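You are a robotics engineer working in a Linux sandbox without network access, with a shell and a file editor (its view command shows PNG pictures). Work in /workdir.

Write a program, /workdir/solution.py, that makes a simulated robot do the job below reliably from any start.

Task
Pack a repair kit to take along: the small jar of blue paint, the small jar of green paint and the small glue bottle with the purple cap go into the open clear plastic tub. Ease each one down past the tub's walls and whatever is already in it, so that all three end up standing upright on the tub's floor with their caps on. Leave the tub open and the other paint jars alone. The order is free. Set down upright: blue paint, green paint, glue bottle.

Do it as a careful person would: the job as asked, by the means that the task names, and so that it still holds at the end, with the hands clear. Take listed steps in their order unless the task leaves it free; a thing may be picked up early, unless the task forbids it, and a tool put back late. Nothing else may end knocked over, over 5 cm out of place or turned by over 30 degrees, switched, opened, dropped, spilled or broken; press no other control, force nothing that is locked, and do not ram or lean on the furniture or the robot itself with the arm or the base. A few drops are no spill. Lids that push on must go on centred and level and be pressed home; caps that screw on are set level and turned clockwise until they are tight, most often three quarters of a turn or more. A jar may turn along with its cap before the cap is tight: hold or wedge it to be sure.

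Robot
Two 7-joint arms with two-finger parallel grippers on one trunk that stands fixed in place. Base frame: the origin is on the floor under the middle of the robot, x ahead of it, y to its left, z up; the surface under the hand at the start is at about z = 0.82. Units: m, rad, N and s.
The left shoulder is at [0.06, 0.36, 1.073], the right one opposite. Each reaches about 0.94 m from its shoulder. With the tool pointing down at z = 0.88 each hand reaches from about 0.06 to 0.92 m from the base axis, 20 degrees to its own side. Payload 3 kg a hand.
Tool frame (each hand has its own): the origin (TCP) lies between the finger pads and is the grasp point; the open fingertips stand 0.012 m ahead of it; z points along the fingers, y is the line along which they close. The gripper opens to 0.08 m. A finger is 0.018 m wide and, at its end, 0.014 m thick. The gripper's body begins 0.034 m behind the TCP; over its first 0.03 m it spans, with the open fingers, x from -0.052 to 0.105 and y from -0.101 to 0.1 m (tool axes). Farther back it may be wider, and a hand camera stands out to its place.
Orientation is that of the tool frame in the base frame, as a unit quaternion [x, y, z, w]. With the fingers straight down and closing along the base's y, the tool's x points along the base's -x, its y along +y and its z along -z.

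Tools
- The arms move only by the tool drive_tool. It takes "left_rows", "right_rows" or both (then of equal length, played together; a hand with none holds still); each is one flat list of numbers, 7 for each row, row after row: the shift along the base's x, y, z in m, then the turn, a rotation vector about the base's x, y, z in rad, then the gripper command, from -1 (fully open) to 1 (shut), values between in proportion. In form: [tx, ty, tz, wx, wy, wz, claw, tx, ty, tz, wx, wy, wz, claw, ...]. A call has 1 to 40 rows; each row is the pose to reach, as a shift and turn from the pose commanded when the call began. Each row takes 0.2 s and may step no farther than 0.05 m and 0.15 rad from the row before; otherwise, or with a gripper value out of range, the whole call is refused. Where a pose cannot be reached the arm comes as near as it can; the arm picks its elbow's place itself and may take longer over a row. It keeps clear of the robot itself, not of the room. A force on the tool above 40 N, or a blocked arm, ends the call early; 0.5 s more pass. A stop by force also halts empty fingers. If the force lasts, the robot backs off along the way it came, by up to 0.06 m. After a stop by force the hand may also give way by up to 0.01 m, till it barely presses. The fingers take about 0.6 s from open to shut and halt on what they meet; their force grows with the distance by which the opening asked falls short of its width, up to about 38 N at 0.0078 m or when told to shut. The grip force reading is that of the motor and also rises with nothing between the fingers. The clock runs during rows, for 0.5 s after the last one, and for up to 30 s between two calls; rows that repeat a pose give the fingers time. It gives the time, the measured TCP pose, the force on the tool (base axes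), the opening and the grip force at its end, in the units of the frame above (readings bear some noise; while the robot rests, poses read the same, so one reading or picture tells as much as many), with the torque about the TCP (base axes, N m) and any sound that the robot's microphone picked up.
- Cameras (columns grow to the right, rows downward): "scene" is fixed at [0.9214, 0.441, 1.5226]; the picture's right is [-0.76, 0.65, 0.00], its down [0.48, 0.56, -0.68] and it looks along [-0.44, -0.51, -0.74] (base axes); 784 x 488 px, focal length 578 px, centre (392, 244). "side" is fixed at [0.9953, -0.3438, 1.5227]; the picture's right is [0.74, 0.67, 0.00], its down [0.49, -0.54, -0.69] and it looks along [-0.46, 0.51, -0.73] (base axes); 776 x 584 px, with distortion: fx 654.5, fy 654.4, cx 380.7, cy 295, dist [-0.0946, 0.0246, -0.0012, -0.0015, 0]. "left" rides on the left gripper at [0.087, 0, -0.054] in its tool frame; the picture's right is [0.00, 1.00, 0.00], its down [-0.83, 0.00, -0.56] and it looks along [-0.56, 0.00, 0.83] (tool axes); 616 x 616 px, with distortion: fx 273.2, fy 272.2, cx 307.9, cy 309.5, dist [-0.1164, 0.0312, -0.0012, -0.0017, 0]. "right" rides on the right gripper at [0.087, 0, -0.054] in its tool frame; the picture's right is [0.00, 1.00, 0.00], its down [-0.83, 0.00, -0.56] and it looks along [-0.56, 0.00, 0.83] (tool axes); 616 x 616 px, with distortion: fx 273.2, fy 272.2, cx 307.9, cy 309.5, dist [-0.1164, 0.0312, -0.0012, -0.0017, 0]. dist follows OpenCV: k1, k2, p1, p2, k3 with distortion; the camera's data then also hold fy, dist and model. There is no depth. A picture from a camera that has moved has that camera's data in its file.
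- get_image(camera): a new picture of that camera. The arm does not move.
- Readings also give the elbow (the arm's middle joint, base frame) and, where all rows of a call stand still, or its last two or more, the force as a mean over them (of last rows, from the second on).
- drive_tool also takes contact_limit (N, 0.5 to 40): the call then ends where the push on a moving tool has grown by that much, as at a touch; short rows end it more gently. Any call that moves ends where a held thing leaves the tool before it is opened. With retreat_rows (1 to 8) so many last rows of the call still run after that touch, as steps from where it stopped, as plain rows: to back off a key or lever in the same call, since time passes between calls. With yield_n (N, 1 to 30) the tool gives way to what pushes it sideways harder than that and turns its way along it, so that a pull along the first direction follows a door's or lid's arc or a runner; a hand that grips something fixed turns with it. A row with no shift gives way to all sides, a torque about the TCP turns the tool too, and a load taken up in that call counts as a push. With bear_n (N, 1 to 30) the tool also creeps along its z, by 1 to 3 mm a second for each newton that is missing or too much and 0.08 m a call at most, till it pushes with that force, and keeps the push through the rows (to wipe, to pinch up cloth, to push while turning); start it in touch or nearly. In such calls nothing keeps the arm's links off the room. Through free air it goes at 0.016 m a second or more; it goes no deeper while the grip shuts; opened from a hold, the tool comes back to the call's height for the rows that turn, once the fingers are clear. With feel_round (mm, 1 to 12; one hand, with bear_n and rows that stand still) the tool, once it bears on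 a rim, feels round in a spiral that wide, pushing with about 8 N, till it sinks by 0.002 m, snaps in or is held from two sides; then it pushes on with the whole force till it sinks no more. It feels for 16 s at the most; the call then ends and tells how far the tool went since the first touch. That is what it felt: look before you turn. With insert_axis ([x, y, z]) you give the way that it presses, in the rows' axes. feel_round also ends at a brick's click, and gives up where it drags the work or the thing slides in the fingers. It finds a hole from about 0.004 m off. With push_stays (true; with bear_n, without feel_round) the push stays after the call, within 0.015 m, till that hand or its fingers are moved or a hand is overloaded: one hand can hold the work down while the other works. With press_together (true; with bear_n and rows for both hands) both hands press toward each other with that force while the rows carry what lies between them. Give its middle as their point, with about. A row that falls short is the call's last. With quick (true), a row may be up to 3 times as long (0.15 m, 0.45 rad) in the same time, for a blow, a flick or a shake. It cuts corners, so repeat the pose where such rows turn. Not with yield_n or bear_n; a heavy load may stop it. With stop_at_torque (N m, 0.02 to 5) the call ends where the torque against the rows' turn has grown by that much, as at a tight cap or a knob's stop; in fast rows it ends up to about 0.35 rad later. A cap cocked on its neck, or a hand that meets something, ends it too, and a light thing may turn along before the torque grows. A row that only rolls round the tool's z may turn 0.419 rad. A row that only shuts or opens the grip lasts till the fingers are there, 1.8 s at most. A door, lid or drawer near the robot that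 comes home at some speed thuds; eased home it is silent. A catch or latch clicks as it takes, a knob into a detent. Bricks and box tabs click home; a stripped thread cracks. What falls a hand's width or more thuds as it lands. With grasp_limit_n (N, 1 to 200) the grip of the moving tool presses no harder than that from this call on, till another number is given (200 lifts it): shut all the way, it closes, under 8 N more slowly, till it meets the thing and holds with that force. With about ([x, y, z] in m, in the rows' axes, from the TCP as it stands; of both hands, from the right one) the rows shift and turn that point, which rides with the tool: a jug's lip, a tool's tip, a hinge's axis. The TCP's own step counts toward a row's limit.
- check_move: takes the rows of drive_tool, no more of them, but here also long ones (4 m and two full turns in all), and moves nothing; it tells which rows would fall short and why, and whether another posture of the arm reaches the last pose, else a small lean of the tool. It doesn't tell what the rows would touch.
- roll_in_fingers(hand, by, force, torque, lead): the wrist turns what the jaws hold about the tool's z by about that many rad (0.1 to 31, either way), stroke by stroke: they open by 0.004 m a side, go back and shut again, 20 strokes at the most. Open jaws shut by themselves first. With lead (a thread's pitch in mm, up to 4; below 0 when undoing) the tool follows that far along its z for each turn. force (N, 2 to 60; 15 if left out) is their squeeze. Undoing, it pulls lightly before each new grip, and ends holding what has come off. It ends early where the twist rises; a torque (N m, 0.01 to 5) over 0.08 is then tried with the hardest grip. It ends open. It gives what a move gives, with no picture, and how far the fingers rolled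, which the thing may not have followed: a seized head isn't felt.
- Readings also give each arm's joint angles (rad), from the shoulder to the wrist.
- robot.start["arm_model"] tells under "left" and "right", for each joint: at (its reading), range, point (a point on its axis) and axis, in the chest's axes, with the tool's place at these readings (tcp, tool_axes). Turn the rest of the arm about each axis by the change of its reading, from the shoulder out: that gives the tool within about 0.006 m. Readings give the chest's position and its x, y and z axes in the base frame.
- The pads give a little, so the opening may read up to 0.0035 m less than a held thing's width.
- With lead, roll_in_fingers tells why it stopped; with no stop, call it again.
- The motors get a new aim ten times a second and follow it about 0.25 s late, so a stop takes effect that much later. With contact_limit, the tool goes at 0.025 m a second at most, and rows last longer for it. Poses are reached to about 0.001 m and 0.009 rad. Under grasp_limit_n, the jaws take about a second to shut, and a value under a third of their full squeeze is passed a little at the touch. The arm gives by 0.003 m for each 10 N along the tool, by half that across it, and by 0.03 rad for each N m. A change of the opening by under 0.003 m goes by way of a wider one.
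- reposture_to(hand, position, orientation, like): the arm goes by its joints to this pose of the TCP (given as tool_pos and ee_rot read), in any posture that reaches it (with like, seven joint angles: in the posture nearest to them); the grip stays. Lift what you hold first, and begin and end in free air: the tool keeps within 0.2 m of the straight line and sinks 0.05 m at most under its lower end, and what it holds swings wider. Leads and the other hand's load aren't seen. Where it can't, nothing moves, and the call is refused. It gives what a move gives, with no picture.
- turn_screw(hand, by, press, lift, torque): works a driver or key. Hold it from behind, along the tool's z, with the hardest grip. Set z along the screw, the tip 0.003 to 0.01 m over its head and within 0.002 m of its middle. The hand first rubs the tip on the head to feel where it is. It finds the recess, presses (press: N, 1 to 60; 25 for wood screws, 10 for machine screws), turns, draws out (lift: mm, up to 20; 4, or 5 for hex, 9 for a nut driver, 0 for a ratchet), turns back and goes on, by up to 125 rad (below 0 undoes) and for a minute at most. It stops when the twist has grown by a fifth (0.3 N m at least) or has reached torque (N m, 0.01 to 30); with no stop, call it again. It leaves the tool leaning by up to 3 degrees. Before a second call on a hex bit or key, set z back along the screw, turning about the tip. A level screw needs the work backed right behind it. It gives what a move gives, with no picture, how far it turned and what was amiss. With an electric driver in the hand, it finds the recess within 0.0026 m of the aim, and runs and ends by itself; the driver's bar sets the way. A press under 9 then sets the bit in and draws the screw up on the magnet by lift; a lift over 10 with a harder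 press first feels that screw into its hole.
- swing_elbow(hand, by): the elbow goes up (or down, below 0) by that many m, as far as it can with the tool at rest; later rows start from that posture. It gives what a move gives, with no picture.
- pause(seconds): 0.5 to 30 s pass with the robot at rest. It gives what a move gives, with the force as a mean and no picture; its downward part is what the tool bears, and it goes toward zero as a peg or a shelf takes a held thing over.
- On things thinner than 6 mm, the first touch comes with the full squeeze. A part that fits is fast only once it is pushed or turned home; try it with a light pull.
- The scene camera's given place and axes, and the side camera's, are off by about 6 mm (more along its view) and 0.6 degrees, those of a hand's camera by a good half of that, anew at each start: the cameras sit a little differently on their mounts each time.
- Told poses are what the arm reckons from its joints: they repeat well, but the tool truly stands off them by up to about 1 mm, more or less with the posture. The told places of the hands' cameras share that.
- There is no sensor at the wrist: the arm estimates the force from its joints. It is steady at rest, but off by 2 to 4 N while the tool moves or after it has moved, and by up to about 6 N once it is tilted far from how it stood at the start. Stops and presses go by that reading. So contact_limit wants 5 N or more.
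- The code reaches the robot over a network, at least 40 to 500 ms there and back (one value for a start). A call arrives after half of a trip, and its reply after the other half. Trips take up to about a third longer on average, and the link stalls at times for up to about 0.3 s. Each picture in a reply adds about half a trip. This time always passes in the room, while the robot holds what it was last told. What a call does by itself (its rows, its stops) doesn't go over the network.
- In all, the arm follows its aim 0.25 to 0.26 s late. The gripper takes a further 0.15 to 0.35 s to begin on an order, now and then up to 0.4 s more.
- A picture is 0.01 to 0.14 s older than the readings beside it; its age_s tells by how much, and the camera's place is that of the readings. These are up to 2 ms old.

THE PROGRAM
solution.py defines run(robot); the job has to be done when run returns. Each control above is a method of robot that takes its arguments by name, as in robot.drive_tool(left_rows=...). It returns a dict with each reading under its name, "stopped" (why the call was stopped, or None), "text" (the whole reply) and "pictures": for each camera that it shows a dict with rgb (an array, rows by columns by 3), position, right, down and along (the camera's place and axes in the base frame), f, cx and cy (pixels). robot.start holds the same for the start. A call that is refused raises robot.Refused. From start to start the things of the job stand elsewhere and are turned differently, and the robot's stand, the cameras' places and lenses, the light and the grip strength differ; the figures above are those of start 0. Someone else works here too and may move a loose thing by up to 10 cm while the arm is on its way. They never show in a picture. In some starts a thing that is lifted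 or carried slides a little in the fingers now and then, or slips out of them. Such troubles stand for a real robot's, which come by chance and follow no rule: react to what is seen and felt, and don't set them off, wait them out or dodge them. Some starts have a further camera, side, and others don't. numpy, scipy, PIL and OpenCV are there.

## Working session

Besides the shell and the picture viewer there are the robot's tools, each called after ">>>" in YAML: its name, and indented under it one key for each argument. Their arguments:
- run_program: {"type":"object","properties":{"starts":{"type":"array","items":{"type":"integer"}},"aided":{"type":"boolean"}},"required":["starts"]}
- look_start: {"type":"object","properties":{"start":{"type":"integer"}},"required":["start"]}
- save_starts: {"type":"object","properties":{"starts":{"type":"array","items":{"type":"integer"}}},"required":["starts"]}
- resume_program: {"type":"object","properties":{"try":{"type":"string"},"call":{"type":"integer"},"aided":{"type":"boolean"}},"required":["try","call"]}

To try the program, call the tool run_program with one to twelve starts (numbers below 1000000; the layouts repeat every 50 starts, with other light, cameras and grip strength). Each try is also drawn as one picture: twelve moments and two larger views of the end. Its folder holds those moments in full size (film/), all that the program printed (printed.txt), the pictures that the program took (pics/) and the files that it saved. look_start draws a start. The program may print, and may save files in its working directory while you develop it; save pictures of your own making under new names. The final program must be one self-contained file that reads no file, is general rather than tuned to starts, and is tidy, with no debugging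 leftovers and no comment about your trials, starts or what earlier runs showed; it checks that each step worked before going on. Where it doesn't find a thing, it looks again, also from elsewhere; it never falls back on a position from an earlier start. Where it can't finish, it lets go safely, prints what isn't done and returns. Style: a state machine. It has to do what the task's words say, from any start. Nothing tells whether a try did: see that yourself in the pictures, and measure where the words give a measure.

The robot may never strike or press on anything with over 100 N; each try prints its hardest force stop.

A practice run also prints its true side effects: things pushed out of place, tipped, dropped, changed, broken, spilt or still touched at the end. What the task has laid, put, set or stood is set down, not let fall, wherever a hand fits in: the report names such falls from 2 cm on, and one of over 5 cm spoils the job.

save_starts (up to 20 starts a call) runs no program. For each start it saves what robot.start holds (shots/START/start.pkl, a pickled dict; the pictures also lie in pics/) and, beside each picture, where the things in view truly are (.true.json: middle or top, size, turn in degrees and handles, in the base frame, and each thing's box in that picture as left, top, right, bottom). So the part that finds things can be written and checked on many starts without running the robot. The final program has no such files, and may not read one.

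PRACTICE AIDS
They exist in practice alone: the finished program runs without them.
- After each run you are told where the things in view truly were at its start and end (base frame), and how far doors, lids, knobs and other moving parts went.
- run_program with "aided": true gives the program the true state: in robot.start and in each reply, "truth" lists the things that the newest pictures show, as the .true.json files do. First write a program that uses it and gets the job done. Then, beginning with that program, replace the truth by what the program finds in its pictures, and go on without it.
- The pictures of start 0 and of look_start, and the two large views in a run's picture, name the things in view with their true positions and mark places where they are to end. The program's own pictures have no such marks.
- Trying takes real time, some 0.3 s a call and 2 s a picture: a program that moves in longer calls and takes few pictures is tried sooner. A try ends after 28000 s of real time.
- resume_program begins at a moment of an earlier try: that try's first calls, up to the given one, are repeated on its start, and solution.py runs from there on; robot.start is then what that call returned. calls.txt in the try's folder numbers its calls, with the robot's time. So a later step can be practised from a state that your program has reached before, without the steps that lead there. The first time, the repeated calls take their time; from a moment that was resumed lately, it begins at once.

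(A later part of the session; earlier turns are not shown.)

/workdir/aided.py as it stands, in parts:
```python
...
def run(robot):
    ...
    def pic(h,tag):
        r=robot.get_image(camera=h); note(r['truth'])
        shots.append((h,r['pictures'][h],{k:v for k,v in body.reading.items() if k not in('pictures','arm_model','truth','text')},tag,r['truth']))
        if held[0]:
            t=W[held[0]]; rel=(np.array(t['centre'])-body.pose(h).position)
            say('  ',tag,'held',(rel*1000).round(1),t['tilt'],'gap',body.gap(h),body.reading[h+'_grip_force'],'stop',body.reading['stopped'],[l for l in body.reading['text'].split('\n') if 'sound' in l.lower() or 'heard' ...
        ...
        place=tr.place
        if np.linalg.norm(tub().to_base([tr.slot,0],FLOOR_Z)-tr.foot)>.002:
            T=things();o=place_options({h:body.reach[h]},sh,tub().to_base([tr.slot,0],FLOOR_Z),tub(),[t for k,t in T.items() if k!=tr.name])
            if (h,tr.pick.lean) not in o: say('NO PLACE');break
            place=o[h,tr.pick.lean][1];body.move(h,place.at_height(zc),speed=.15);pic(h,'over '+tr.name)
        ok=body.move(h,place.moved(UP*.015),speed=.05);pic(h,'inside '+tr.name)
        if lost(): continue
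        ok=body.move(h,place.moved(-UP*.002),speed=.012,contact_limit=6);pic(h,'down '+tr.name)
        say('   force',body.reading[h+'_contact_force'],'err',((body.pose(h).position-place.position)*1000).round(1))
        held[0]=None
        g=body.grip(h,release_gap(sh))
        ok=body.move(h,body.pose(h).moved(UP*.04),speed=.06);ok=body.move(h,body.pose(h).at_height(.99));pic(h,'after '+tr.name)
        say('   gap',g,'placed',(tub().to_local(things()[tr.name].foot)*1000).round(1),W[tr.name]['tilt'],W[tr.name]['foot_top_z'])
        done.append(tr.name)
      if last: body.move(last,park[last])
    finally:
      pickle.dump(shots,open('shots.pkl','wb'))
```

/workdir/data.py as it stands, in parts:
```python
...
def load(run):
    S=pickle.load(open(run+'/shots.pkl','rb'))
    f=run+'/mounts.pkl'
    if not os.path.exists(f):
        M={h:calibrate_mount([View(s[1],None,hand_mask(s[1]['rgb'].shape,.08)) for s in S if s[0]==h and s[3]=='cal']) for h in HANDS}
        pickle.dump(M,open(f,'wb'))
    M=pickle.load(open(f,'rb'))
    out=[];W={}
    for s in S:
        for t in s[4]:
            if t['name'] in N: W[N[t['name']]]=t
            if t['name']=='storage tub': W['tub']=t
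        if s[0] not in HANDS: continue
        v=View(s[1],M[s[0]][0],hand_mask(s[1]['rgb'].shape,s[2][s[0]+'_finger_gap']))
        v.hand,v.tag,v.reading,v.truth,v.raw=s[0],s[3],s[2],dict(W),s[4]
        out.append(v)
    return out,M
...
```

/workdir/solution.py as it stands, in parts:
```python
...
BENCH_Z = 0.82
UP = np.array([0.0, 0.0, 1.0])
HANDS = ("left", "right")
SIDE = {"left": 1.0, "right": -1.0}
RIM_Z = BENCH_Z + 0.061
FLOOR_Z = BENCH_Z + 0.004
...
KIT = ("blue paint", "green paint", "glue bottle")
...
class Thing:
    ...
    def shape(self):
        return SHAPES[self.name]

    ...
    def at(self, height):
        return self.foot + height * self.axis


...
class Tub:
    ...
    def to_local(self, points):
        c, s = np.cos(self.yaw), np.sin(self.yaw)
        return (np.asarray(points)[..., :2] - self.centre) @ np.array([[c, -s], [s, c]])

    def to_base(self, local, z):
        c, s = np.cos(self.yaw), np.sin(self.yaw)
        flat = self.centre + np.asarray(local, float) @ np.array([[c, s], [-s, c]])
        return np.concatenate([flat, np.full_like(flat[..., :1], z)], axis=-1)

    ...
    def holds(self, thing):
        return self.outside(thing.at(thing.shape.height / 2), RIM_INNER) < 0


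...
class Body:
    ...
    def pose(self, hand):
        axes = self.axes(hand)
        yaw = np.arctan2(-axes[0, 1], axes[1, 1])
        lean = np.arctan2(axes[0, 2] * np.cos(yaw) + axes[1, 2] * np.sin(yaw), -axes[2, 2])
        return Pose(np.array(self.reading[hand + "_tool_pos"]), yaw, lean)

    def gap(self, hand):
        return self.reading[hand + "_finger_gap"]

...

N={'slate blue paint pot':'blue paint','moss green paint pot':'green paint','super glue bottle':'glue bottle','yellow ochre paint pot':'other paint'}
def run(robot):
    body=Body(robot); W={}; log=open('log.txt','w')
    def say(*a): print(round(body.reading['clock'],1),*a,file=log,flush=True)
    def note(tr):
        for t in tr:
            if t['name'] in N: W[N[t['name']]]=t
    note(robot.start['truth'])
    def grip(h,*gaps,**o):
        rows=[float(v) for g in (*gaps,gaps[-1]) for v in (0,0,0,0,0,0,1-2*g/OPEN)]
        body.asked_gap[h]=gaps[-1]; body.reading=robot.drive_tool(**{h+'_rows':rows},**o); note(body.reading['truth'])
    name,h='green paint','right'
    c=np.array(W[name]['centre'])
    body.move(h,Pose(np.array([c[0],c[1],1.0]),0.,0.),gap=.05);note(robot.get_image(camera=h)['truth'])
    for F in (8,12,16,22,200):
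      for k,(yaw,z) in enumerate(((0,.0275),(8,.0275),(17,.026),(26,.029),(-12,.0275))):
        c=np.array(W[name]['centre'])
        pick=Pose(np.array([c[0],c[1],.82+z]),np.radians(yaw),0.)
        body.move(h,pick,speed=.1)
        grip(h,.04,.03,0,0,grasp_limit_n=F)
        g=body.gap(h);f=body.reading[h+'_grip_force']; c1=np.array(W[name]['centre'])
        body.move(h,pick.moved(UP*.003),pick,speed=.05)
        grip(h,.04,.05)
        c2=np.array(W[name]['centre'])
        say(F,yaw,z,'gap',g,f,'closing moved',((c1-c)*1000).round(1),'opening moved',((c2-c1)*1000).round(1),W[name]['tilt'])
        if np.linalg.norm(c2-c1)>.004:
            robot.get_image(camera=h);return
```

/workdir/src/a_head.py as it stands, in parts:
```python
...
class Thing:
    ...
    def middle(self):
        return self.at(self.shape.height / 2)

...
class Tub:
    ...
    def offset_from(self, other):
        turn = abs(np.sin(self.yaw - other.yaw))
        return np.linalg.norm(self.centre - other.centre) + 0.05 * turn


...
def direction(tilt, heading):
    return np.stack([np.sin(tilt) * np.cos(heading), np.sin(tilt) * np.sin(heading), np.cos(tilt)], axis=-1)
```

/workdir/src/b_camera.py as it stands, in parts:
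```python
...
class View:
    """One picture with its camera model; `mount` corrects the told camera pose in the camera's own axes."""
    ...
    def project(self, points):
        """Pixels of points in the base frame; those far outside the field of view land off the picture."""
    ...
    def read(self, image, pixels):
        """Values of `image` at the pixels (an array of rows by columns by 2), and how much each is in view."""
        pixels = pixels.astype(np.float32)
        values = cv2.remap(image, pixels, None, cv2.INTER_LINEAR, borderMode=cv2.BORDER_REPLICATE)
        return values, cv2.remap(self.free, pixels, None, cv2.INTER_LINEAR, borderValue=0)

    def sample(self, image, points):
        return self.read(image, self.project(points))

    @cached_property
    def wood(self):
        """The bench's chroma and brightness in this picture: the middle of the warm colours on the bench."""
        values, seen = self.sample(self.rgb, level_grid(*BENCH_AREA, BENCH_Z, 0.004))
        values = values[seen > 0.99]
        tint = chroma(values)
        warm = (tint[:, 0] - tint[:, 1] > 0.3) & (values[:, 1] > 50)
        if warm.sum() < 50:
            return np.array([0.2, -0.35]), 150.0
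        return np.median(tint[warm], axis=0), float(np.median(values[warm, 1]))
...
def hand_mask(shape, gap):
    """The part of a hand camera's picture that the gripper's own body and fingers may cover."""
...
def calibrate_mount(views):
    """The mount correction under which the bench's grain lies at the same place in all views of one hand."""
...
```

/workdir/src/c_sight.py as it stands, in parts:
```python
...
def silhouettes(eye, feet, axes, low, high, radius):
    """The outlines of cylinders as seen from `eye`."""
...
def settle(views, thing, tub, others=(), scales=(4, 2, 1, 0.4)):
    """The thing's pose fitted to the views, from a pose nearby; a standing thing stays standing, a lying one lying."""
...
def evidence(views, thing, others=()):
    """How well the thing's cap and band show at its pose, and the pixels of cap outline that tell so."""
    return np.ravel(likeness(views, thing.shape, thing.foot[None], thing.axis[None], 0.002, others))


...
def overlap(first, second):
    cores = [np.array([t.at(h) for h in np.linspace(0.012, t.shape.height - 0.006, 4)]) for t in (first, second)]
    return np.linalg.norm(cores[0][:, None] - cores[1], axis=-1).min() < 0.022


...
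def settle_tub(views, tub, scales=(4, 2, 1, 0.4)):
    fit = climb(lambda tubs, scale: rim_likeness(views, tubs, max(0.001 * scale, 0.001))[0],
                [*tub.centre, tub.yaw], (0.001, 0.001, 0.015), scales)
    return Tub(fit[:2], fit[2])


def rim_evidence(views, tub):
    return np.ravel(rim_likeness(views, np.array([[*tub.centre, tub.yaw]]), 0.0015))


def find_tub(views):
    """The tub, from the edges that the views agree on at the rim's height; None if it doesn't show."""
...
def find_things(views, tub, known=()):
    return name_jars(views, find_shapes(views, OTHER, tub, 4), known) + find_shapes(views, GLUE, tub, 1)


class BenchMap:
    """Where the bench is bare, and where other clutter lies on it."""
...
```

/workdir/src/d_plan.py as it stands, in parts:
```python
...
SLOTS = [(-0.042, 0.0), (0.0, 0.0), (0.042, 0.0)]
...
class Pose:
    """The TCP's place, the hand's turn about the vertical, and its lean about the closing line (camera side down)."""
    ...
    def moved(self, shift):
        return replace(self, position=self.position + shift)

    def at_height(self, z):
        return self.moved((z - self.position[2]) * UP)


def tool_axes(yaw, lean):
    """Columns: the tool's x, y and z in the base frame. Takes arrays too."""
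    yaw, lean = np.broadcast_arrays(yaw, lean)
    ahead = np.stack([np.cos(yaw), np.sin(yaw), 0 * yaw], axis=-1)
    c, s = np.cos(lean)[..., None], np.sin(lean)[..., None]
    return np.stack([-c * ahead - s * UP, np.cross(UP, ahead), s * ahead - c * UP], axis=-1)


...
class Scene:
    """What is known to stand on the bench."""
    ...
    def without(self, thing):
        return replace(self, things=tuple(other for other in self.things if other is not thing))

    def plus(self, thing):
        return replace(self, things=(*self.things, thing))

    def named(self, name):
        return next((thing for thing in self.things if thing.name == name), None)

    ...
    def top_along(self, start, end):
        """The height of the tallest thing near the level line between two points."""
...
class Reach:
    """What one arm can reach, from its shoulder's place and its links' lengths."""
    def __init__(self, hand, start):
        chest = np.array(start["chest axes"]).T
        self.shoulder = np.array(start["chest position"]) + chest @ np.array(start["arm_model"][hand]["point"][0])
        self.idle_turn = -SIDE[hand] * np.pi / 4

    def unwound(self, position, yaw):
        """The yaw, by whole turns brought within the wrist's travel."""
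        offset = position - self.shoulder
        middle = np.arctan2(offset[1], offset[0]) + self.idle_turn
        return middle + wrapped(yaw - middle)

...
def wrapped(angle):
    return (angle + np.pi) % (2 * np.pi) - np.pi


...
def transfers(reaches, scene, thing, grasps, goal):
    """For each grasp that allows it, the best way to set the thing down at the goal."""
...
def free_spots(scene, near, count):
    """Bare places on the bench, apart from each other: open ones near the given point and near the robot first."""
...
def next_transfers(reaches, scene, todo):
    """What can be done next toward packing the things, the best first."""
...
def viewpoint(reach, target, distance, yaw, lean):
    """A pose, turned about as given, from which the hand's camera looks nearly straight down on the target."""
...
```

```bash
cd /workdir
cat > src/e_body.py <<'EOF'


# ---------------------------------------------------------------- motion

OPEN = 0.08
SHUT = 0.0
TRAVEL_Z = BENCH_Z + 0.16


class Body:
    """The two arms: straight moves between poses, the grippers, the hand cameras and the latest readings."""

    def __init__(self, robot):
        self.robot = robot
        self.reading = robot.start
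        self.reach = {hand: Reach(hand, robot.start) for hand in HANDS}
        self.asked_gap = {hand: OPEN for hand in HANDS}
        self.mount = {hand: np.zeros(6) for hand in HANDS}

    def axes(self, hand):
        return Rotation.from_quat(self.reading[hand + "_ee_rot"]).as_matrix()

    def pose(self, hand):
        axes = self.axes(hand)
        yaw = np.arctan2(-axes[0, 1], axes[1, 1])
        lean = np.arctan2(axes[0, 2] * np.cos(yaw) + axes[1, 2] * np.sin(yaw), -axes[2, 2])
        return Pose(np.array(self.reading[hand + "_tool_pos"]), yaw, lean)

    def gap(self, hand):
        return self.reading[hand + "_finger_gap"]

    def look(self, hand):
        picture = self.robot.get_image(camera=hand)["pictures"][hand]
        return View(picture, self.mount[hand], hand_mask(picture["rgb"].shape, self.gap(hand)))

    def corners(self, hand, poses):
        """Place, yaw and lean of the present pose and of the given ones."""
        return [np.r_[pose.position, self.reach[hand].unwound(pose.position, pose.yaw), pose.lean]
                for pose in (self.pose(hand), *poses)]

    def path(self, hand, poses, speed):
        """Place, yaw and lean for each row of a move through the poses; each leg starts and ends softly."""
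        corners, states = self.corners(hand, poses), []
        for start, end in itertools.pairwise(corners):
            rows = max(np.linalg.norm((end - start)[:3]) / (0.2 * speed), np.linalg.norm((end - start)[3:]) / 0.13)
            weights = np.r_[0.5, np.ones(int(np.ceil(max(rows - 1, 0)))), 0.5]
            states += [start + (end - start) * part for part in np.cumsum(weights) / weights.sum()]
        return states + corners[-1:]

    def rows(self, hand, states):
        start, back = self.pose(hand).position, self.axes(hand).T
        claw = 1 - 2 * self.asked_gap[hand] / OPEN
        return [float(value) for state in states for value in
                (*(state[:3] - start), *Rotation.from_matrix(tool_axes(*state[3:]) @ back).as_rotvec(), claw)]

    def can_follow(self, hand, poses):
        states = [start + (end - start) * part for start, end in itertools.pairwise(self.corners(hand, poses))
                  for part in (0.25, 0.5, 0.75, 1.0)]
        try:
            reply = self.robot.check_move(**{hand + "_rows": self.rows(hand, states)})
        except self.robot.Refused:
            return False
        return hand + " hand would fall short" not in reply

    def move_hands(self, routes, speed=0.2, **options):
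        """Drive each hand through its poses; True if nothing stopped the move and all hands got there."""
        paths = {hand: self.path(hand, poses, speed) for hand, poses in routes.items()}
        length = max(map(len, paths.values()))
        paths = {hand: path + path[-1:] * (length - len(path)) for hand, path in paths.items()}
        for part in np.array_split(np.arange(length), -(-length // 22)):
            rows = {hand + "_rows": self.rows(hand, [path[k] for k in part]) for hand, path in paths.items()}
            self.reading = self.robot.drive_tool(**rows, **options)
            if self.reading["stopped"]:
                return False
        return all(np.linalg.norm(self.pose(hand).position - poses[-1].position) < 0.004 for hand, poses in routes.items())

    def move(self, hand, *poses, gap=None, speed=0.2, **options):
        if gap is not None:
            self.asked_gap[hand] = gap
        return self.move_hands({hand: poses}, speed, **options)

    def way_to(self, hand, pose):
        """Poses that bring the hand to the given one over the top of everything on the bench."""
        here = self.pose(hand)
        before = [here.at_height(TRAVEL_Z)] if here.position[2] < TRAVEL_Z - 0.01 else []
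        after = [pose.at_height(TRAVEL_Z)] if pose.position[2] < TRAVEL_Z - 0.01 else []
        return [*before, *after, pose]

    def park(self, *hands):
        spots = {hand: Pose(np.array([0.45, 0.48 * SIDE[hand], 1.08]), 0.0, 0.0) for hand in hands}
        routes = {hand: self.way_to(hand, spot) for hand, spot in spots.items()
                  if np.linalg.norm(self.pose(hand).position - spot.position) > 0.02}
        return not routes or self.move_hands(routes)

    def grip(self, hand, *gaps):
        """Take the fingers through the openings, one a row, with the arm at rest."""
        rows = [float(value) for gap in (*gaps, gaps[-1]) for value in (0, 0, 0, 0, 0, 0, 1 - 2 * gap / OPEN)]
        self.asked_gap[hand] = gaps[-1]
        self.reading = self.robot.drive_tool(**{hand + "_rows": rows})
        return self.gap(hand)
EOF
cat > src/f_job.py <<'EOF'


# ---------------------------------------------------------------- the job

# Poses of the left hand (x, y, z, yaw and lean in degrees) for pictures of the bench; the right hand mirrors them.
CALIBRATION_POSES = ((0.62, 0.20, 1.08, 0, 0), (0.70, 0.20, 1.02, -60, 0), (0.74, 0.20, 0.98, 0, -15),
                     (0.70, 0.22, 1.03, 60, 0), (0.64, 0.20, 0.97, 10, 0))
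SEARCH_POSES = (((0.70, 0.30, 1.06, 0, 0), (0.73, 0.17, 1.05, -35, 0)),
                ((0.66, 0.40, 1.12, 20, 0), (0.72, 0.16, 1.10, -70, 0), (0.60, 0.18, 1.04, 0, 0)),
                ((0.74, 0.36, 1.02, -20, 0), (0.78, 0.22, 1.03, 0, 10), (0.66, 0.16, 1.00, -50, 0)))
MOST_SEARCHES = 14
MOST_TRANSFERS = 16
CLEAR_CAP = 0.5
CLEAR_RIM = 0.5


class State(Enum):
    CALIBRATE = auto()
    SEARCH = auto()
    INSPECT = auto()
    PLAN = auto()
    APPROACH = auto()
    GRASP = auto()
    CARRY = auto()
    AIM = auto()
    FOLLOW_TUB = auto()
    LOWER = auto()
    PUT_ASIDE = auto()
    RELEASE = auto()
    BACK_OFF = auto()
    FINISH = auto()
    END = auto()


class Packer:
    """The state machine: each state is a method that does one step, checks it and names the next state."""

    def __init__(self, robot):
        self.body = Body(robot)
        self.scene = None
        self.transfer = None
        self.holding = False
        self.set_down = set()       # names of the things that a hand has set down in the tub
        self.searches = self.misses = self.transfers = self.setbacks = 0

    def run(self):
        state = State.CALIBRATE
        while state is not State.END:
            state = self.step(state)

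    def step(self, state):
        try:
            return getattr(self, state.name.lower())()
        except self.body.robot.Refused as refusal:
            print(f"The robot refused a call: {refusal}")
            if self.holding:
                return State.END if state is State.PUT_ASIDE else State.PUT_ASIDE
            return State.END if state is State.FINISH else State.FINISH

    # ---- knowing the scene

    def survey(self, poses):
        views = {hand: [] for hand in HANDS}
        self.body.asked_gap = {hand: OPEN for hand in HANDS}
        for x, y, z, yaw, lean in poses:
            spots = {hand: Pose(np.array([x, y * side, z]), np.radians(yaw * side), np.radians(lean))
                     for hand, side in SIDE.items()}
            self.body.move_hands({hand: self.body.way_to(hand, spot) for hand, spot in spots.items()})
            for hand in HANDS:
                views[hand].append(self.body.look(hand))
        return views

    def take_stock(self, views):
        """Find everything anew; look again from elsewhere while something is missing."""
        tub = find_tub(views)
        if tub is not None:
            things = find_things(views, tub, self.scene.things if self.scene else ())
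            self.scene = Scene(tub, tuple(things), BenchMap(views, tub, things))
            self.set_down &= {thing.name for thing in things if self.stands_in_tub(thing)}
            if all(self.scene.named(name) for name in KIT):
                self.misses = 0
                return State.INSPECT
        self.misses += 1
        if self.misses <= len(SEARCH_POSES):
            return State.SEARCH
        return State.FINISH if tub is None else State.INSPECT

    def confirm(self, view, needed=None):
        """Fit the known things to a new picture; False if one has moved, or another has come into view."""
        tub, known, fitted = self.scene.tub, self.scene.things, []
        for thing in known:
            others = [other for other in known if other is not thing]
            fit = settle([view], thing, tub, others, (2, 1, 0.4))
            cap, _, pixels = evidence([view], fit, others)
            if thing is needed or (pixels > 60 and view.faces(thing.middle)):
                if cap < CLEAR_CAP * (1.0 if thing.upright else 0.6) or np.linalg.norm(fit.middle - thing.middle) > 0.008:
                    return False
                thing = fit
            fitted.append(thing)
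        for thing in find_things([view], tub):
            cap, _, pixels = evidence([view], thing)
            if cap > 0.7 and pixels > 60 and view.faces(thing.middle) and not any(overlap(thing, t) for t in fitted):
                return False
        self.scene = replace(self.scene, things=tuple(fitted))
        return True

    def tub_moved(self, view):
        """Whether the tub is gone from where the picture should show it."""
        clearness, pixels = rim_evidence([view], self.scene.tub)
        if pixels < 250:
            return False
        found = find_tub([view])
        if found is None or found.offset_from(self.scene.tub) < 0.008:
            return found is None and clearness < 0.2
        return rim_evidence([view], found)[0] > rim_evidence([view], settle_tub([view], self.scene.tub, (1, 0.4)))[0] + 0.1

    def stands_in_tub(self, thing):
        return thing.upright and self.scene.tub.holds(thing)

    def look_down(self, hand, target, distance, turn=0.0):
        here = self.body.pose(hand)
        _, pose = viewpoint(self.body.reach[hand], target, distance, here.yaw + turn, here.lean)
        self.body.move(hand, *self.body.way_to(hand, pose), speed=0.15)
        return self.look(hand)

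    def look(self, hand):
        view = self.body.look(hand)
        if self.holding:
            view.hide(self.held_thing(), self.transfer.slack)
        return view

    # ---- the thing in the hand

    @property
    def hand(self):
        return self.transfer.grasp.hand

    def held_thing(self):
        pose, grasp = self.body.pose(self.hand), self.transfer.grasp
        axis = direction(grasp.tilt + grasp.pose.lean - pose.lean, pose.yaw)
        return Thing(self.transfer.thing.name, pose.position + pose.axes @ grasp.foot, axis)

    def still_held(self):
        self.holding = self.body.gap(self.hand) > 2 * self.transfer.thing.shape.cap_radius - 0.006
        return self.holding

    def carry_height(self, transfer, start):
        """The TCP's height at which the thing clears everything on its way, even if it slides in the fingers."""
        grasp, place = transfer.grasp, transfer.place
        hang = max(grasp.pose.position[2] - transfer.thing.foot[2], place.position[2] - transfer.goal.foot[2], 0.02)
        if grasp.tilt:
            hang = max(hang + 0.015, 0.04)
        return self.scene.top_along(start.position, place.position) + hang + transfer.slack + 0.01

    def hover(self, transfer):
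        thing, pose = transfer.thing, transfer.grasp.pose
        top = thing.at(thing.shape.height)[2] + (0.0 if thing.upright else thing.shape.radius)
        return pose.at_height(max(top + 0.035, pose.position[2] + 0.04))

    def route(self, transfer):
        pick, place = transfer.grasp.pose, transfer.place
        z = self.carry_height(transfer, pick)
        return [*self.body.way_to(transfer.grasp.hand, pick), pick.at_height(z), place.at_height(z), place]

    def retarget(self, goals):
        """Choose among the goals a new one for the thing in the hand; False if none can be reached."""
        thing, grasp = self.transfer.thing, self.transfer.grasp
        options = [option for goal in goals for option in transfers(self.body.reach, self.scene, thing, [grasp], goal)]
        for option in sorted(options, key=lambda option: option.cost)[:6]:
            z = self.carry_height(option, self.body.pose(self.hand))
            if self.body.can_follow(self.hand, [option.place.at_height(z), option.place]):
                self.transfer = option
                return True
        return False

    # ---- states

    def calibrate(self):
        views = self.survey(CALIBRATION_POSES)
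        for hand in HANDS:
            self.body.mount[hand] = calibrate_mount(views[hand])[0]
        return self.take_stock(views["left"] + views["right"])

    def search(self):
        self.searches += 1
        if self.searches > MOST_SEARCHES:
            return State.FINISH
        views = self.survey(SEARCH_POSES[self.misses % len(SEARCH_POSES)])
        self.transfer = None
        return self.take_stock(views["left"] + views["right"])

    def inspect(self):
        """Look down into the tub: where exactly it stands, and whether all in it stands where it should."""
        target = self.scene.tub.to_base([0.0, 0.0], RIM_Z)
        costs = {hand: viewpoint(self.body.reach[hand], target, 0.19, self.body.pose(hand).yaw, 0.0)[0] for hand in HANDS}
        hand = self.hand if self.transfer and np.isfinite(costs[self.hand]) else min(costs, key=costs.get)
        self.body.park(*(other for other in HANDS if other != hand))
        self.body.asked_gap[hand] = OPEN
        view = self.look_down(hand, target, 0.19)
        tub = settle_tub([view], self.scene.tub)
        if rim_evidence([view], tub)[0] < CLEAR_RIM or tub.offset_from(self.scene.tub) > 0.01:
            return State.SEARCH
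        self.scene = replace(self.scene, tub=tub)
        return State.PLAN if self.confirm(view) else State.SEARCH

    def plan(self):
        todo = [self.scene.named(name) for name in KIT if self.scene.named(name) and name not in self.set_down]
        todo.sort(key=lambda thing: not self.scene.tub.holds(thing))
        self.transfers += 1
        if self.transfers <= MOST_TRANSFERS:
            for transfer in next_transfers(self.body.reach, self.scene, todo):
                if self.body.can_follow(transfer.grasp.hand, self.route(transfer)):
                    self.transfer, self.setbacks = transfer, 0
                    return State.APPROACH
        return State.FINISH

    def approach(self):
        """Come over the thing and make sure that it, and all around it, is still there."""
        transfer, thing = self.transfer, self.transfer.thing
        self.body.park(*(hand for hand in HANDS if hand != self.hand))
        if not self.body.move(self.hand, *self.body.way_to(self.hand, self.hover(transfer)), gap=transfer.grasp.opening):
            return State.BACK_OFF
        view = self.look(self.hand)
        if self.tub_moved(view) or not self.confirm(view, thing):
            return State.BACK_OFF
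        seen, grasp = self.scene.named(thing.name), transfer.grasp
        turn = 0.0 if thing.upright else wrapped(seen.heading - thing.heading)
        pose = replace(grasp.pose, yaw=grasp.pose.yaw + turn)
        grasp = replace(grasp, pose=replace(pose, position=seen.foot - pose.axes @ grasp.foot))
        self.transfer = replace(transfer, thing=seen, grasp=grasp)
        return State.GRASP

    def grasp(self):
        grasp = self.transfer.grasp
        if not self.body.move(self.hand, self.hover(self.transfer), grasp.pose, speed=0.05, contact_limit=8):
            return State.BACK_OFF
        gap = self.body.grip(self.hand, *np.arange(grasp.opening - 0.005, grasp.width - 0.008, -0.005), SHUT)
        if not -0.004 < gap - grasp.width < 0.003:
            self.body.grip(self.hand, grasp.opening)
            return State.BACK_OFF
        self.holding = True
        self.scene = self.scene.without(self.transfer.thing)
        self.set_down.discard(self.transfer.thing.name)
        return State.CARRY

    def carry(self):
        here, place = self.body.pose(self.hand), self.transfer.place
        z = self.carry_height(self.transfer, here)
        for pose, speed in ((here.at_height(max(z, here.position[2])), 0.08), (place.at_height(z), 0.15)):
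            arrived = self.body.move(self.hand, pose, speed=speed)
            if not self.still_held():
                return State.BACK_OFF
            if not arrived:
                return State.PUT_ASIDE
        return State.AIM

    def aim(self):
        """A last look from over the goal, for things that have been moved meanwhile."""
        view = self.look(self.hand)
        if self.scene.tub.holds(self.transfer.goal) and self.tub_moved(view):
            return State.FOLLOW_TUB
        return State.LOWER

    def follow_tub(self):
        """Find the tub and what is in it again, with the thing in the hand."""
        self.setbacks += 1
        if self.setbacks > 3:
            return State.PUT_ASIDE
        old = self.scene.tub
        views = [self.look_down(self.hand, old.to_base([0.0, 0.0], RIM_Z), 0.28, turn) for turn in (0.5, -0.5)]
        tub = find_tub(views)
        if tub is not None:
            views.append(self.look_down(self.hand, tub.to_base([0.0, 0.0], RIM_Z), 0.19))
            tub = settle_tub(views[-1:], tub)
        if not self.still_held():
            return State.BACK_OFF
        if tub is None:
            return State.PUT_ASIDE
        carried = [replace(thing, foot=tub.to_base(old.to_local(thing.foot), thing.foot[2])) if old.holds(thing) else thing
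                   for thing in self.scene.things]
        self.scene = replace(self.scene, tub=tub, things=tuple(carried))
        goals = [Thing(self.transfer.thing.name, tub.to_base(slot, FLOOR_Z), UP) for slot in SLOTS]
        return State.CARRY if self.confirm(views[-1]) and self.retarget(goals) else State.PUT_ASIDE

    def lower(self):
        """Ease the thing down until it stands: at the planned height, or higher if it has slid in the fingers."""
        hand, place, above = self.hand, self.transfer.place, self.body.pose(self.hand)
        free = self.body.move(hand, place.moved((self.transfer.slack + 0.004) * UP), speed=0.05, contact_limit=8)
        for _ in range(5 if free else 0):
            before = self.body.pose(hand).position[2]
            self.body.move(hand, place.moved(-0.003 * UP), speed=0.012, contact_limit=6)
            z = self.body.pose(hand).position[2]
            if self.still_held() and (z < place.position[2] + 0.002 or before - z < 0.0015):
                return State.RELEASE
            if not self.holding:
                break
        if not self.still_held():
            return State.BACK_OFF
        self.body.move(hand, above, speed=0.06)
        return State.FOLLOW_TUB if self.scene.tub.holds(self.transfer.goal) else State.PUT_ASIDE

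    def put_aside(self):
        """Set the thing in the hand down on a free part of the bench."""
        self.setbacks += 1
        thing, here = self.transfer.thing, self.body.pose(self.hand)
        spots = free_spots(self.scene, here.position, 12)
        goals = [thing] * (self.setbacks < 5) + [Thing(thing.name, spot, UP) for spot in spots]
        if self.setbacks < 7 and self.retarget(goals):
            return State.CARRY
        self.body.move(self.hand, here.at_height(BENCH_Z + 0.02), speed=0.02, contact_limit=6)
        return State.RELEASE

    def release(self):
        hand, goal = self.hand, self.transfer.goal
        packed = self.scene.tub.holds(goal)
        self.body.grip(hand, self.transfer.release_gap)
        self.holding = False
        self.body.move(hand, self.body.pose(hand).moved(0.04 * UP), speed=0.06)
        self.scene = self.scene.plus(goal)
        if packed:
            self.set_down.add(goal.name)
            return State.INSPECT
        self.body.asked_gap[hand] = OPEN
        return State.PLAN if self.confirm(self.look_down(hand, goal.middle, 0.2), goal) else State.SEARCH

    def back_off(self):
        """Take the empty hand straight up, and let whatever it has lost come to rest."""
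        self.holding = False
        here = self.body.pose(self.hand)
        self.body.move(self.hand, here.at_height(max(here.position[2], TRAVEL_Z)), speed=0.08)
        return State.SEARCH

    def finish(self):
        self.body.park(*HANDS)
        things = self.scene.things if self.scene else ()
        undone = [name for name in KIT if not any(thing.name == name and self.stands_in_tub(thing) for thing in things)]
        print("Not done: not standing in the tub: " + ", ".join(undone) if undone else "All three stand in the tub.")
        return State.END


def run(robot):
    Packer(robot).run()
EOF
python3 - <<'EOF'
s=open('src/b_camera.py').read()
s=s.replace('''    @cached_property
    def wood(self):''','''    def faces(self, point):
        """Whether the point is seen from above, well inside the picture and clear of the hand."""
        sight = self.origin - point
        around = point + 0.03 * direction(np.full((1, 8), np.pi / 2), np.arange(8)[None] * np.pi / 4)
        return sight[2] > 0.6 * np.linalg.norm(sight) and self.sample(self.free, around)[1].min() > 0.99

    def hide(self, thing, slack):
        """Leave out what a held thing may cover."""
        outline = silhouettes(self.origin, thing.foot[None], thing.axis[None], -slack, thing.shape.height,
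                              thing.shape.radius + 0.003)
        cv2.fillPoly(self.free, [np.int32(self.project(outline[0]))], 0.0)

    @cached_property
    def wood(self):''')
open('src/b_camera.py','w').write(s)
EOF
cat > harness.py <<'EOF'


# ======== development harness
import pickle, time, traceback
N={'slate blue paint pot':BLUE,'moss green paint pot':GREEN,'super glue bottle':GLUE,'yellow ochre paint pot':OTHER,'storage tub':'tub'}
class Spy:
    def __init__(s,robot):
        s.r=robot;s.start=robot.start;s.Refused=robot.Refused;s.log=open('log.txt','w');s.W={};s.shots=[];s.p=None;s.state='';s.rel=None;s.note(robot.start)
    def say(s,*a): print(round(s.p.body.reading['clock'],1) if s.p else 0,*a,file=s.log,flush=True)
    def note(s,r):
        held=s.p.transfer.thing.name if s.p and s.p.holding else None
        for t in r.get('truth',[]):
            k=N.get(t['name'])
            if not k: continue
            if k in s.W and k!=held and (np.linalg.norm(np.array(t['centre'])-s.W[k]['centre'])>.0025 or abs(t.get('tilt',0)-s.W[k].get('tilt',0))>4): s.say('   !moved',k,s.W[k]['centre'],'->',t['centre'],'yaw',t['yaw'],'tilt',t.get('tilt'))
            s.W[k]=t
            if k==held and s.p.hand+'_tool_pos' in r:
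                rel=(np.array(t['centre'])-r[s.p.hand+'_tool_pos'])@Rotation.from_quat(r[s.p.hand+'_ee_rot']).as_matrix()
                if s.rel is not None and np.linalg.norm(rel-s.rel)>.003: s.say('   !slid',k,(rel*1e3).round(),'was',(s.rel*1e3).round(),'tilt',t.get('tilt'),'gap',r[s.p.hand+'_finger_gap'],'tcp',r[s.p.hand+'_tool_pos'],'t',r['clock']);s.rel=rel
                if s.rel is None: s.rel=rel
        if not held: s.rel=None
    def __getattr__(s,n):
        def call(**k):
            r=getattr(s.r,n)(**k)
            if n=='get_image':
                s.shots.append((k['camera'],r['pictures'][k['camera']],{a:b for a,b in s.p.body.reading.items() if a not in('pictures','arm_model','truth','text')},s.state,r.get('truth',[])))
            if n=='check_move':
                if any('short' in a for a in r): s.say('   check:',r['text'].replace('\n',' ')[:200])
            else: s.note(r)
            if r.get('stopped'):
                h=[h for h in HANDS if h+'_rows' in k][0]
                s.say('   stop',r['stopped'][:70],r[h+'_tool_pos'],r[h+'_contact_force'],r[h+'_finger_gap'])
            return r
        return call
class Logged(Packer):
    def step(self,state):
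        s=self.body.robot;s.state=state.name;n=len(s.shots);t0=time.process_time()
        nxt=Packer.step(self,state);x=''
        if state is State.PLAN and nxt is State.APPROACH:
            t=self.transfer;x=f"{t.thing.name} {t.grasp.hand} c{t.cost:.1f} h{t.grasp.height} open{t.grasp.opening:.3f} pick{np.degrees([t.grasp.pose.yaw,t.grasp.pose.lean]).round()} place{np.degrees([t.place.yaw,t.place.lean]).round()} goal{t.goal.foot.round(3)} tilt{np.degrees(t.goal.tilt):.0f}"
        if state in(State.CALIBRATE,State.SEARCH,State.INSPECT,State.FOLLOW_TUB) and self.scene:
            x=f"tub{self.scene.tub.centre.round(3)}{np.degrees(self.scene.tub.yaw):.0f} "+' '.join(f"{t.name[:3]}{t.middle[:2].round(3)}"+('' if t.upright else f"t{np.degrees(t.tilt):.0f}h{np.degrees(t.heading):.0f}") for t in self.scene.things)
        if state in(State.GRASP,State.LOWER) : x=f"gap {self.body.gap(self.hand)} dz {(self.body.pose(self.hand).position-(self.transfer.place if state is State.LOWER else self.transfer.grasp.pose).position)[2]*1e3:.1f} in hand {None if s.rel is None else (s.rel*1e3).round()}"
        s.say(state.name,'>',nxt.name,f'#{len(s.shots)} cpu{time.process_time()-t0:.1f}',x)
        return nxt
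def run(robot):
    s=Spy(robot);s.p=p=Logged(s)
    try: p.run()
    except Exception: s.say(traceback.format_exc());raise
    finally:
        s.say('END',{k:(t['centre'],t.get('tilt')) for k,t in s.W.items()})
        pickle.dump(s.shots,open('shots.pkl','wb'));pickle.dump({h:(p.body.mount[h],0,0) for h in HANDS},open('mounts.pkl','wb'))
EOF
cat > mk.sh <<'EOF'
#!/bin/sh
cd /workdir; cat src/[a-f]_*.py $@ > solution.py; python3 -c "import solution"
EOF
chmod +x mk.sh; ./mk.sh harness.py; python3 --version; df -h /workdir | tail -1
```

```text
Python 3.13.15
/dev/vda        252G  2.6G   79G   4% /
```

>>> run_program:
  starts: [5,8,10,0]
  aided: true

```text
start 5: the program ran to its end; ended at 496 s after 297 calls; force stops 0; side effects: none; picture: runs/010_start5/film.png
truly, at the start (base frame, m): slate blue paint pot middle [0.75, 0.25, 0.845], turned -90.0 degrees; carry box top [0.702, 0.018, 0.824], turned 49.0 degrees; moss green paint pot middle [0.75, -0.13, 0.845], turned -90.0 degrees; super glue bottle middle [0.71, -0.23, 0.862], turned -90.0 degrees; super glue cap middle [0.71, -0.23, 0.892], turned -90.0 degrees; moss green pot lid middle [0.75, -0.13, 0.868], turned -90.0 degrees; yellow ochre pot lid middle [0.71, 0.35, 0.868], turned -90.0 degrees; slate blue pot lid middle [0.75, 0.25, 0.868], turned -90.0 degrees; yellow ochre paint pot middle [0.71, 0.35, 0.845], turned -90.0 degrees; storage tub middle [0.702, 0.018, 0.85], turned 49.0 degrees; pigment dish middle [0.9, -0.24, 0.826], turned -90.0 degrees; lid middle [0.73, -0.5, 0.833], turned -90.0 degrees; scouring sponge middle [0.93, -0.43, 0.836]; brown paint dish middle [0.99, -0.24, 0.826], turned -90.0 degrees
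truly, at the end (base frame, m): slate blue paint pot middle [0.702, 0.02, 0.849], turned -111.0 degrees; carry box top [0.703, 0.019, 0.824], turned 49.0 degrees; moss green paint pot middle [0.64, -0.198, 0.845], turned -179.0 degrees; super glue bottle middle [0.71, -0.23, 0.862], turned -90.0 degrees; yellow ochre pot lid middle [0.71, 0.35, 0.868], turned -90.0 degrees; lid middle [0.73, -0.5, 0.833], turned -90.0 degrees; yellow ochre paint pot middle [0.71, 0.35, 0.845], turned -90.0 degrees; moss green pot lid middle [0.64, -0.198, 0.868], turned -179.0 degrees; super glue cap middle [0.71, -0.23, 0.892], turned -90.0 degrees
Not done: not standing in the tub: green paint, glue bottle

start 8: the program ran to its end; ended at 183 s after 95 calls; force stops 0; side effects: none; picture: runs/010_start8/film.png
truly, at the start (base frame, m): slate blue paint pot middle [0.75, 0.25, 0.845], turned -90.0 degrees; carry box top [0.655, 0.091, 0.824], turned 36.0 degrees; moss green paint pot middle [0.75, -0.13, 0.845], turned -90.0 degrees; super glue bottle middle [0.71, -0.23, 0.862], turned -90.0 degrees; super glue cap middle [0.71, -0.23, 0.892], turned -90.0 degrees; moss green pot lid middle [0.75, -0.13, 0.868], turned -90.0 degrees; storage tub middle [0.655, 0.091, 0.85], turned 36.0 degrees
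truly, at the end (base frame, m): slate blue paint pot middle [0.655, 0.091, 0.849], turned -100.0 degrees; carry box top [0.655, 0.091, 0.824], turned 36.0 degrees; moss green paint pot middle [0.623, 0.065, 0.849], turned -70.0 degrees; super glue bottle middle [0.688, 0.115, 0.866], turned -69.0 degrees; yellow ochre pot lid middle [0.71, 0.35, 0.868], turned -90.0 degrees; lid middle [0.73, -0.5, 0.833], turned -90.0 degrees; yellow ochre paint pot middle [0.71, 0.35, 0.845], turned -90.0 degrees
All three stand in the tub.

start 10: the program ran to its end; ended at 388 s after 212 calls; force stops 0; side effects: none; picture: runs/010_start10/film.png
truly, at the start (base frame, m): slate blue paint pot middle [0.75, 0.25, 0.845], turned -90.0 degrees; carry box top [0.78, 0.104, 0.824], turned 180.0 degrees; moss green paint pot middle [0.75, -0.13, 0.845], turned -90.0 degrees; super glue bottle middle [0.71, -0.23, 0.862], turned -90.0 degrees; yellow ochre pot lid middle [0.71, 0.35, 0.868], turned -90.0 degrees; slate blue pot lid middle [0.75, 0.25, 0.868], turned -90.0 degrees; yellow ochre paint pot middle [0.71, 0.35, 0.845], turned -90.0 degrees; super glue cap middle [0.71, -0.23, 0.892], turned -90.0 degrees; moss green pot lid middle [0.75, -0.13, 0.868], turned -90.0 degrees; storage tub middle [0.78, 0.104, 0.85], turned 180.0 degrees; lid middle [0.73, -0.5, 0.833], turned -90.0 degrees
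truly, at the end (base frame, m): slate blue paint pot middle [0.781, 0.105, 0.849], turned -120.0 degrees; carry box top [0.781, 0.105, 0.824], turned 180.0 degrees; moss green paint pot middle [0.821, 0.104, 0.849], turned -45.0 degrees; super glue bottle middle [0.74, 0.107, 0.866], turned -62.0 degrees; yellow ochre pot lid middle [0.71, 0.35, 0.868], turned -90.0 degrees; lid middle [0.73, -0.5, 0.833], turned -90.0 degrees; yellow ochre paint pot middle [0.71, 0.35, 0.845], turned -90.0 degrees
truly, parts that move: height gauge head slides from 0 (shut) to 95 (open) mm: 60 at the start, 60 to 60 on the way, 60 at the end; primer spray button slides from 0 (shut) to 3 (open) mm: -0 at the start, -0 to -0 on the way, -0 at the end
Not done: not standing in the tub: blue paint, green paint

start 0: the program ran to its end; ended at 401 s after 238 calls; force stops 0; side effects: none; picture: runs/010_start0/film.png
truly, at the start (base frame, m): slate blue paint pot middle [0.7, 0.25, 0.845], turned -90.0 degrees; carry box top [0.668, 0.1, 0.824], turned -78.0 degrees; moss green paint pot middle [0.7, -0.13, 0.845], turned -90.0 degrees; super glue bottle middle [0.66, -0.23, 0.862], turned -90.0 degrees; super glue cap middle [0.66, -0.23, 0.892], turned -90.0 degrees; moss green pot lid middle [0.7, -0.13, 0.868], turned -90.0 degrees; yellow ochre pot lid middle [0.66, 0.35, 0.868], turned -90.0 degrees; slate blue pot lid middle [0.7, 0.25, 0.868], turned -90.0 degrees; yellow ochre paint pot middle [0.66, 0.35, 0.845], turned -90.0 degrees; storage tub middle [0.668, 0.1, 0.85], turned -78.0 degrees; pigment dish middle [0.85, -0.24, 0.826], turned -90.0 degrees; lid middle [0.68, -0.5, 0.833], turned -90.0 degrees; primer spray button middle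 [0.88, -0.535, 0.972], slid to -0.0 (shut 0.0, open 0.003); scouring sponge middle [0.88, -0.43, 0.836]; brown paint dish middle [0.94, -0.24, 0.826], turned -90.0 degrees; red paint brush middle [0.93, -0.31, 0.825], turned 0.0 degrees
truly, at the end (base frame, m): slate blue paint pot middle [0.661, 0.143, 0.849], turned -131.0 degrees; carry box top [0.669, 0.102, 0.824], turned -79.0 degrees; moss green paint pot middle [0.669, 0.102, 0.849], turned -80.0 degrees; super glue bottle middle [0.676, 0.058, 0.866], turned -41.0 degrees; yellow ochre pot lid middle [0.66, 0.35, 0.868], turned -90.0 degrees; lid middle [0.68, -0.5, 0.833], turned -90.0 degrees; yellow ochre paint pot middle [0.66, 0.35, 0.845], turned -90.0 degrees; primer spray button middle [0.88, -0.535, 0.972], slid to -0.0 (shut 0.0, open 0.003); slate blue pot lid middle [0.661, 0.143, 0.872], turned -131.0 degrees
truly, parts that move: primer spray button slides from 0 (shut) to 3 (open) mm: -0 at the start, -0 to -0 on the way, -0 at the end; height gauge head slides from 0 (shut) to 95 (open) mm: 60 at the start, 60 to 60 on the way, 60 at the end
Not done: not standing in the tub: blue paint, green paint
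```

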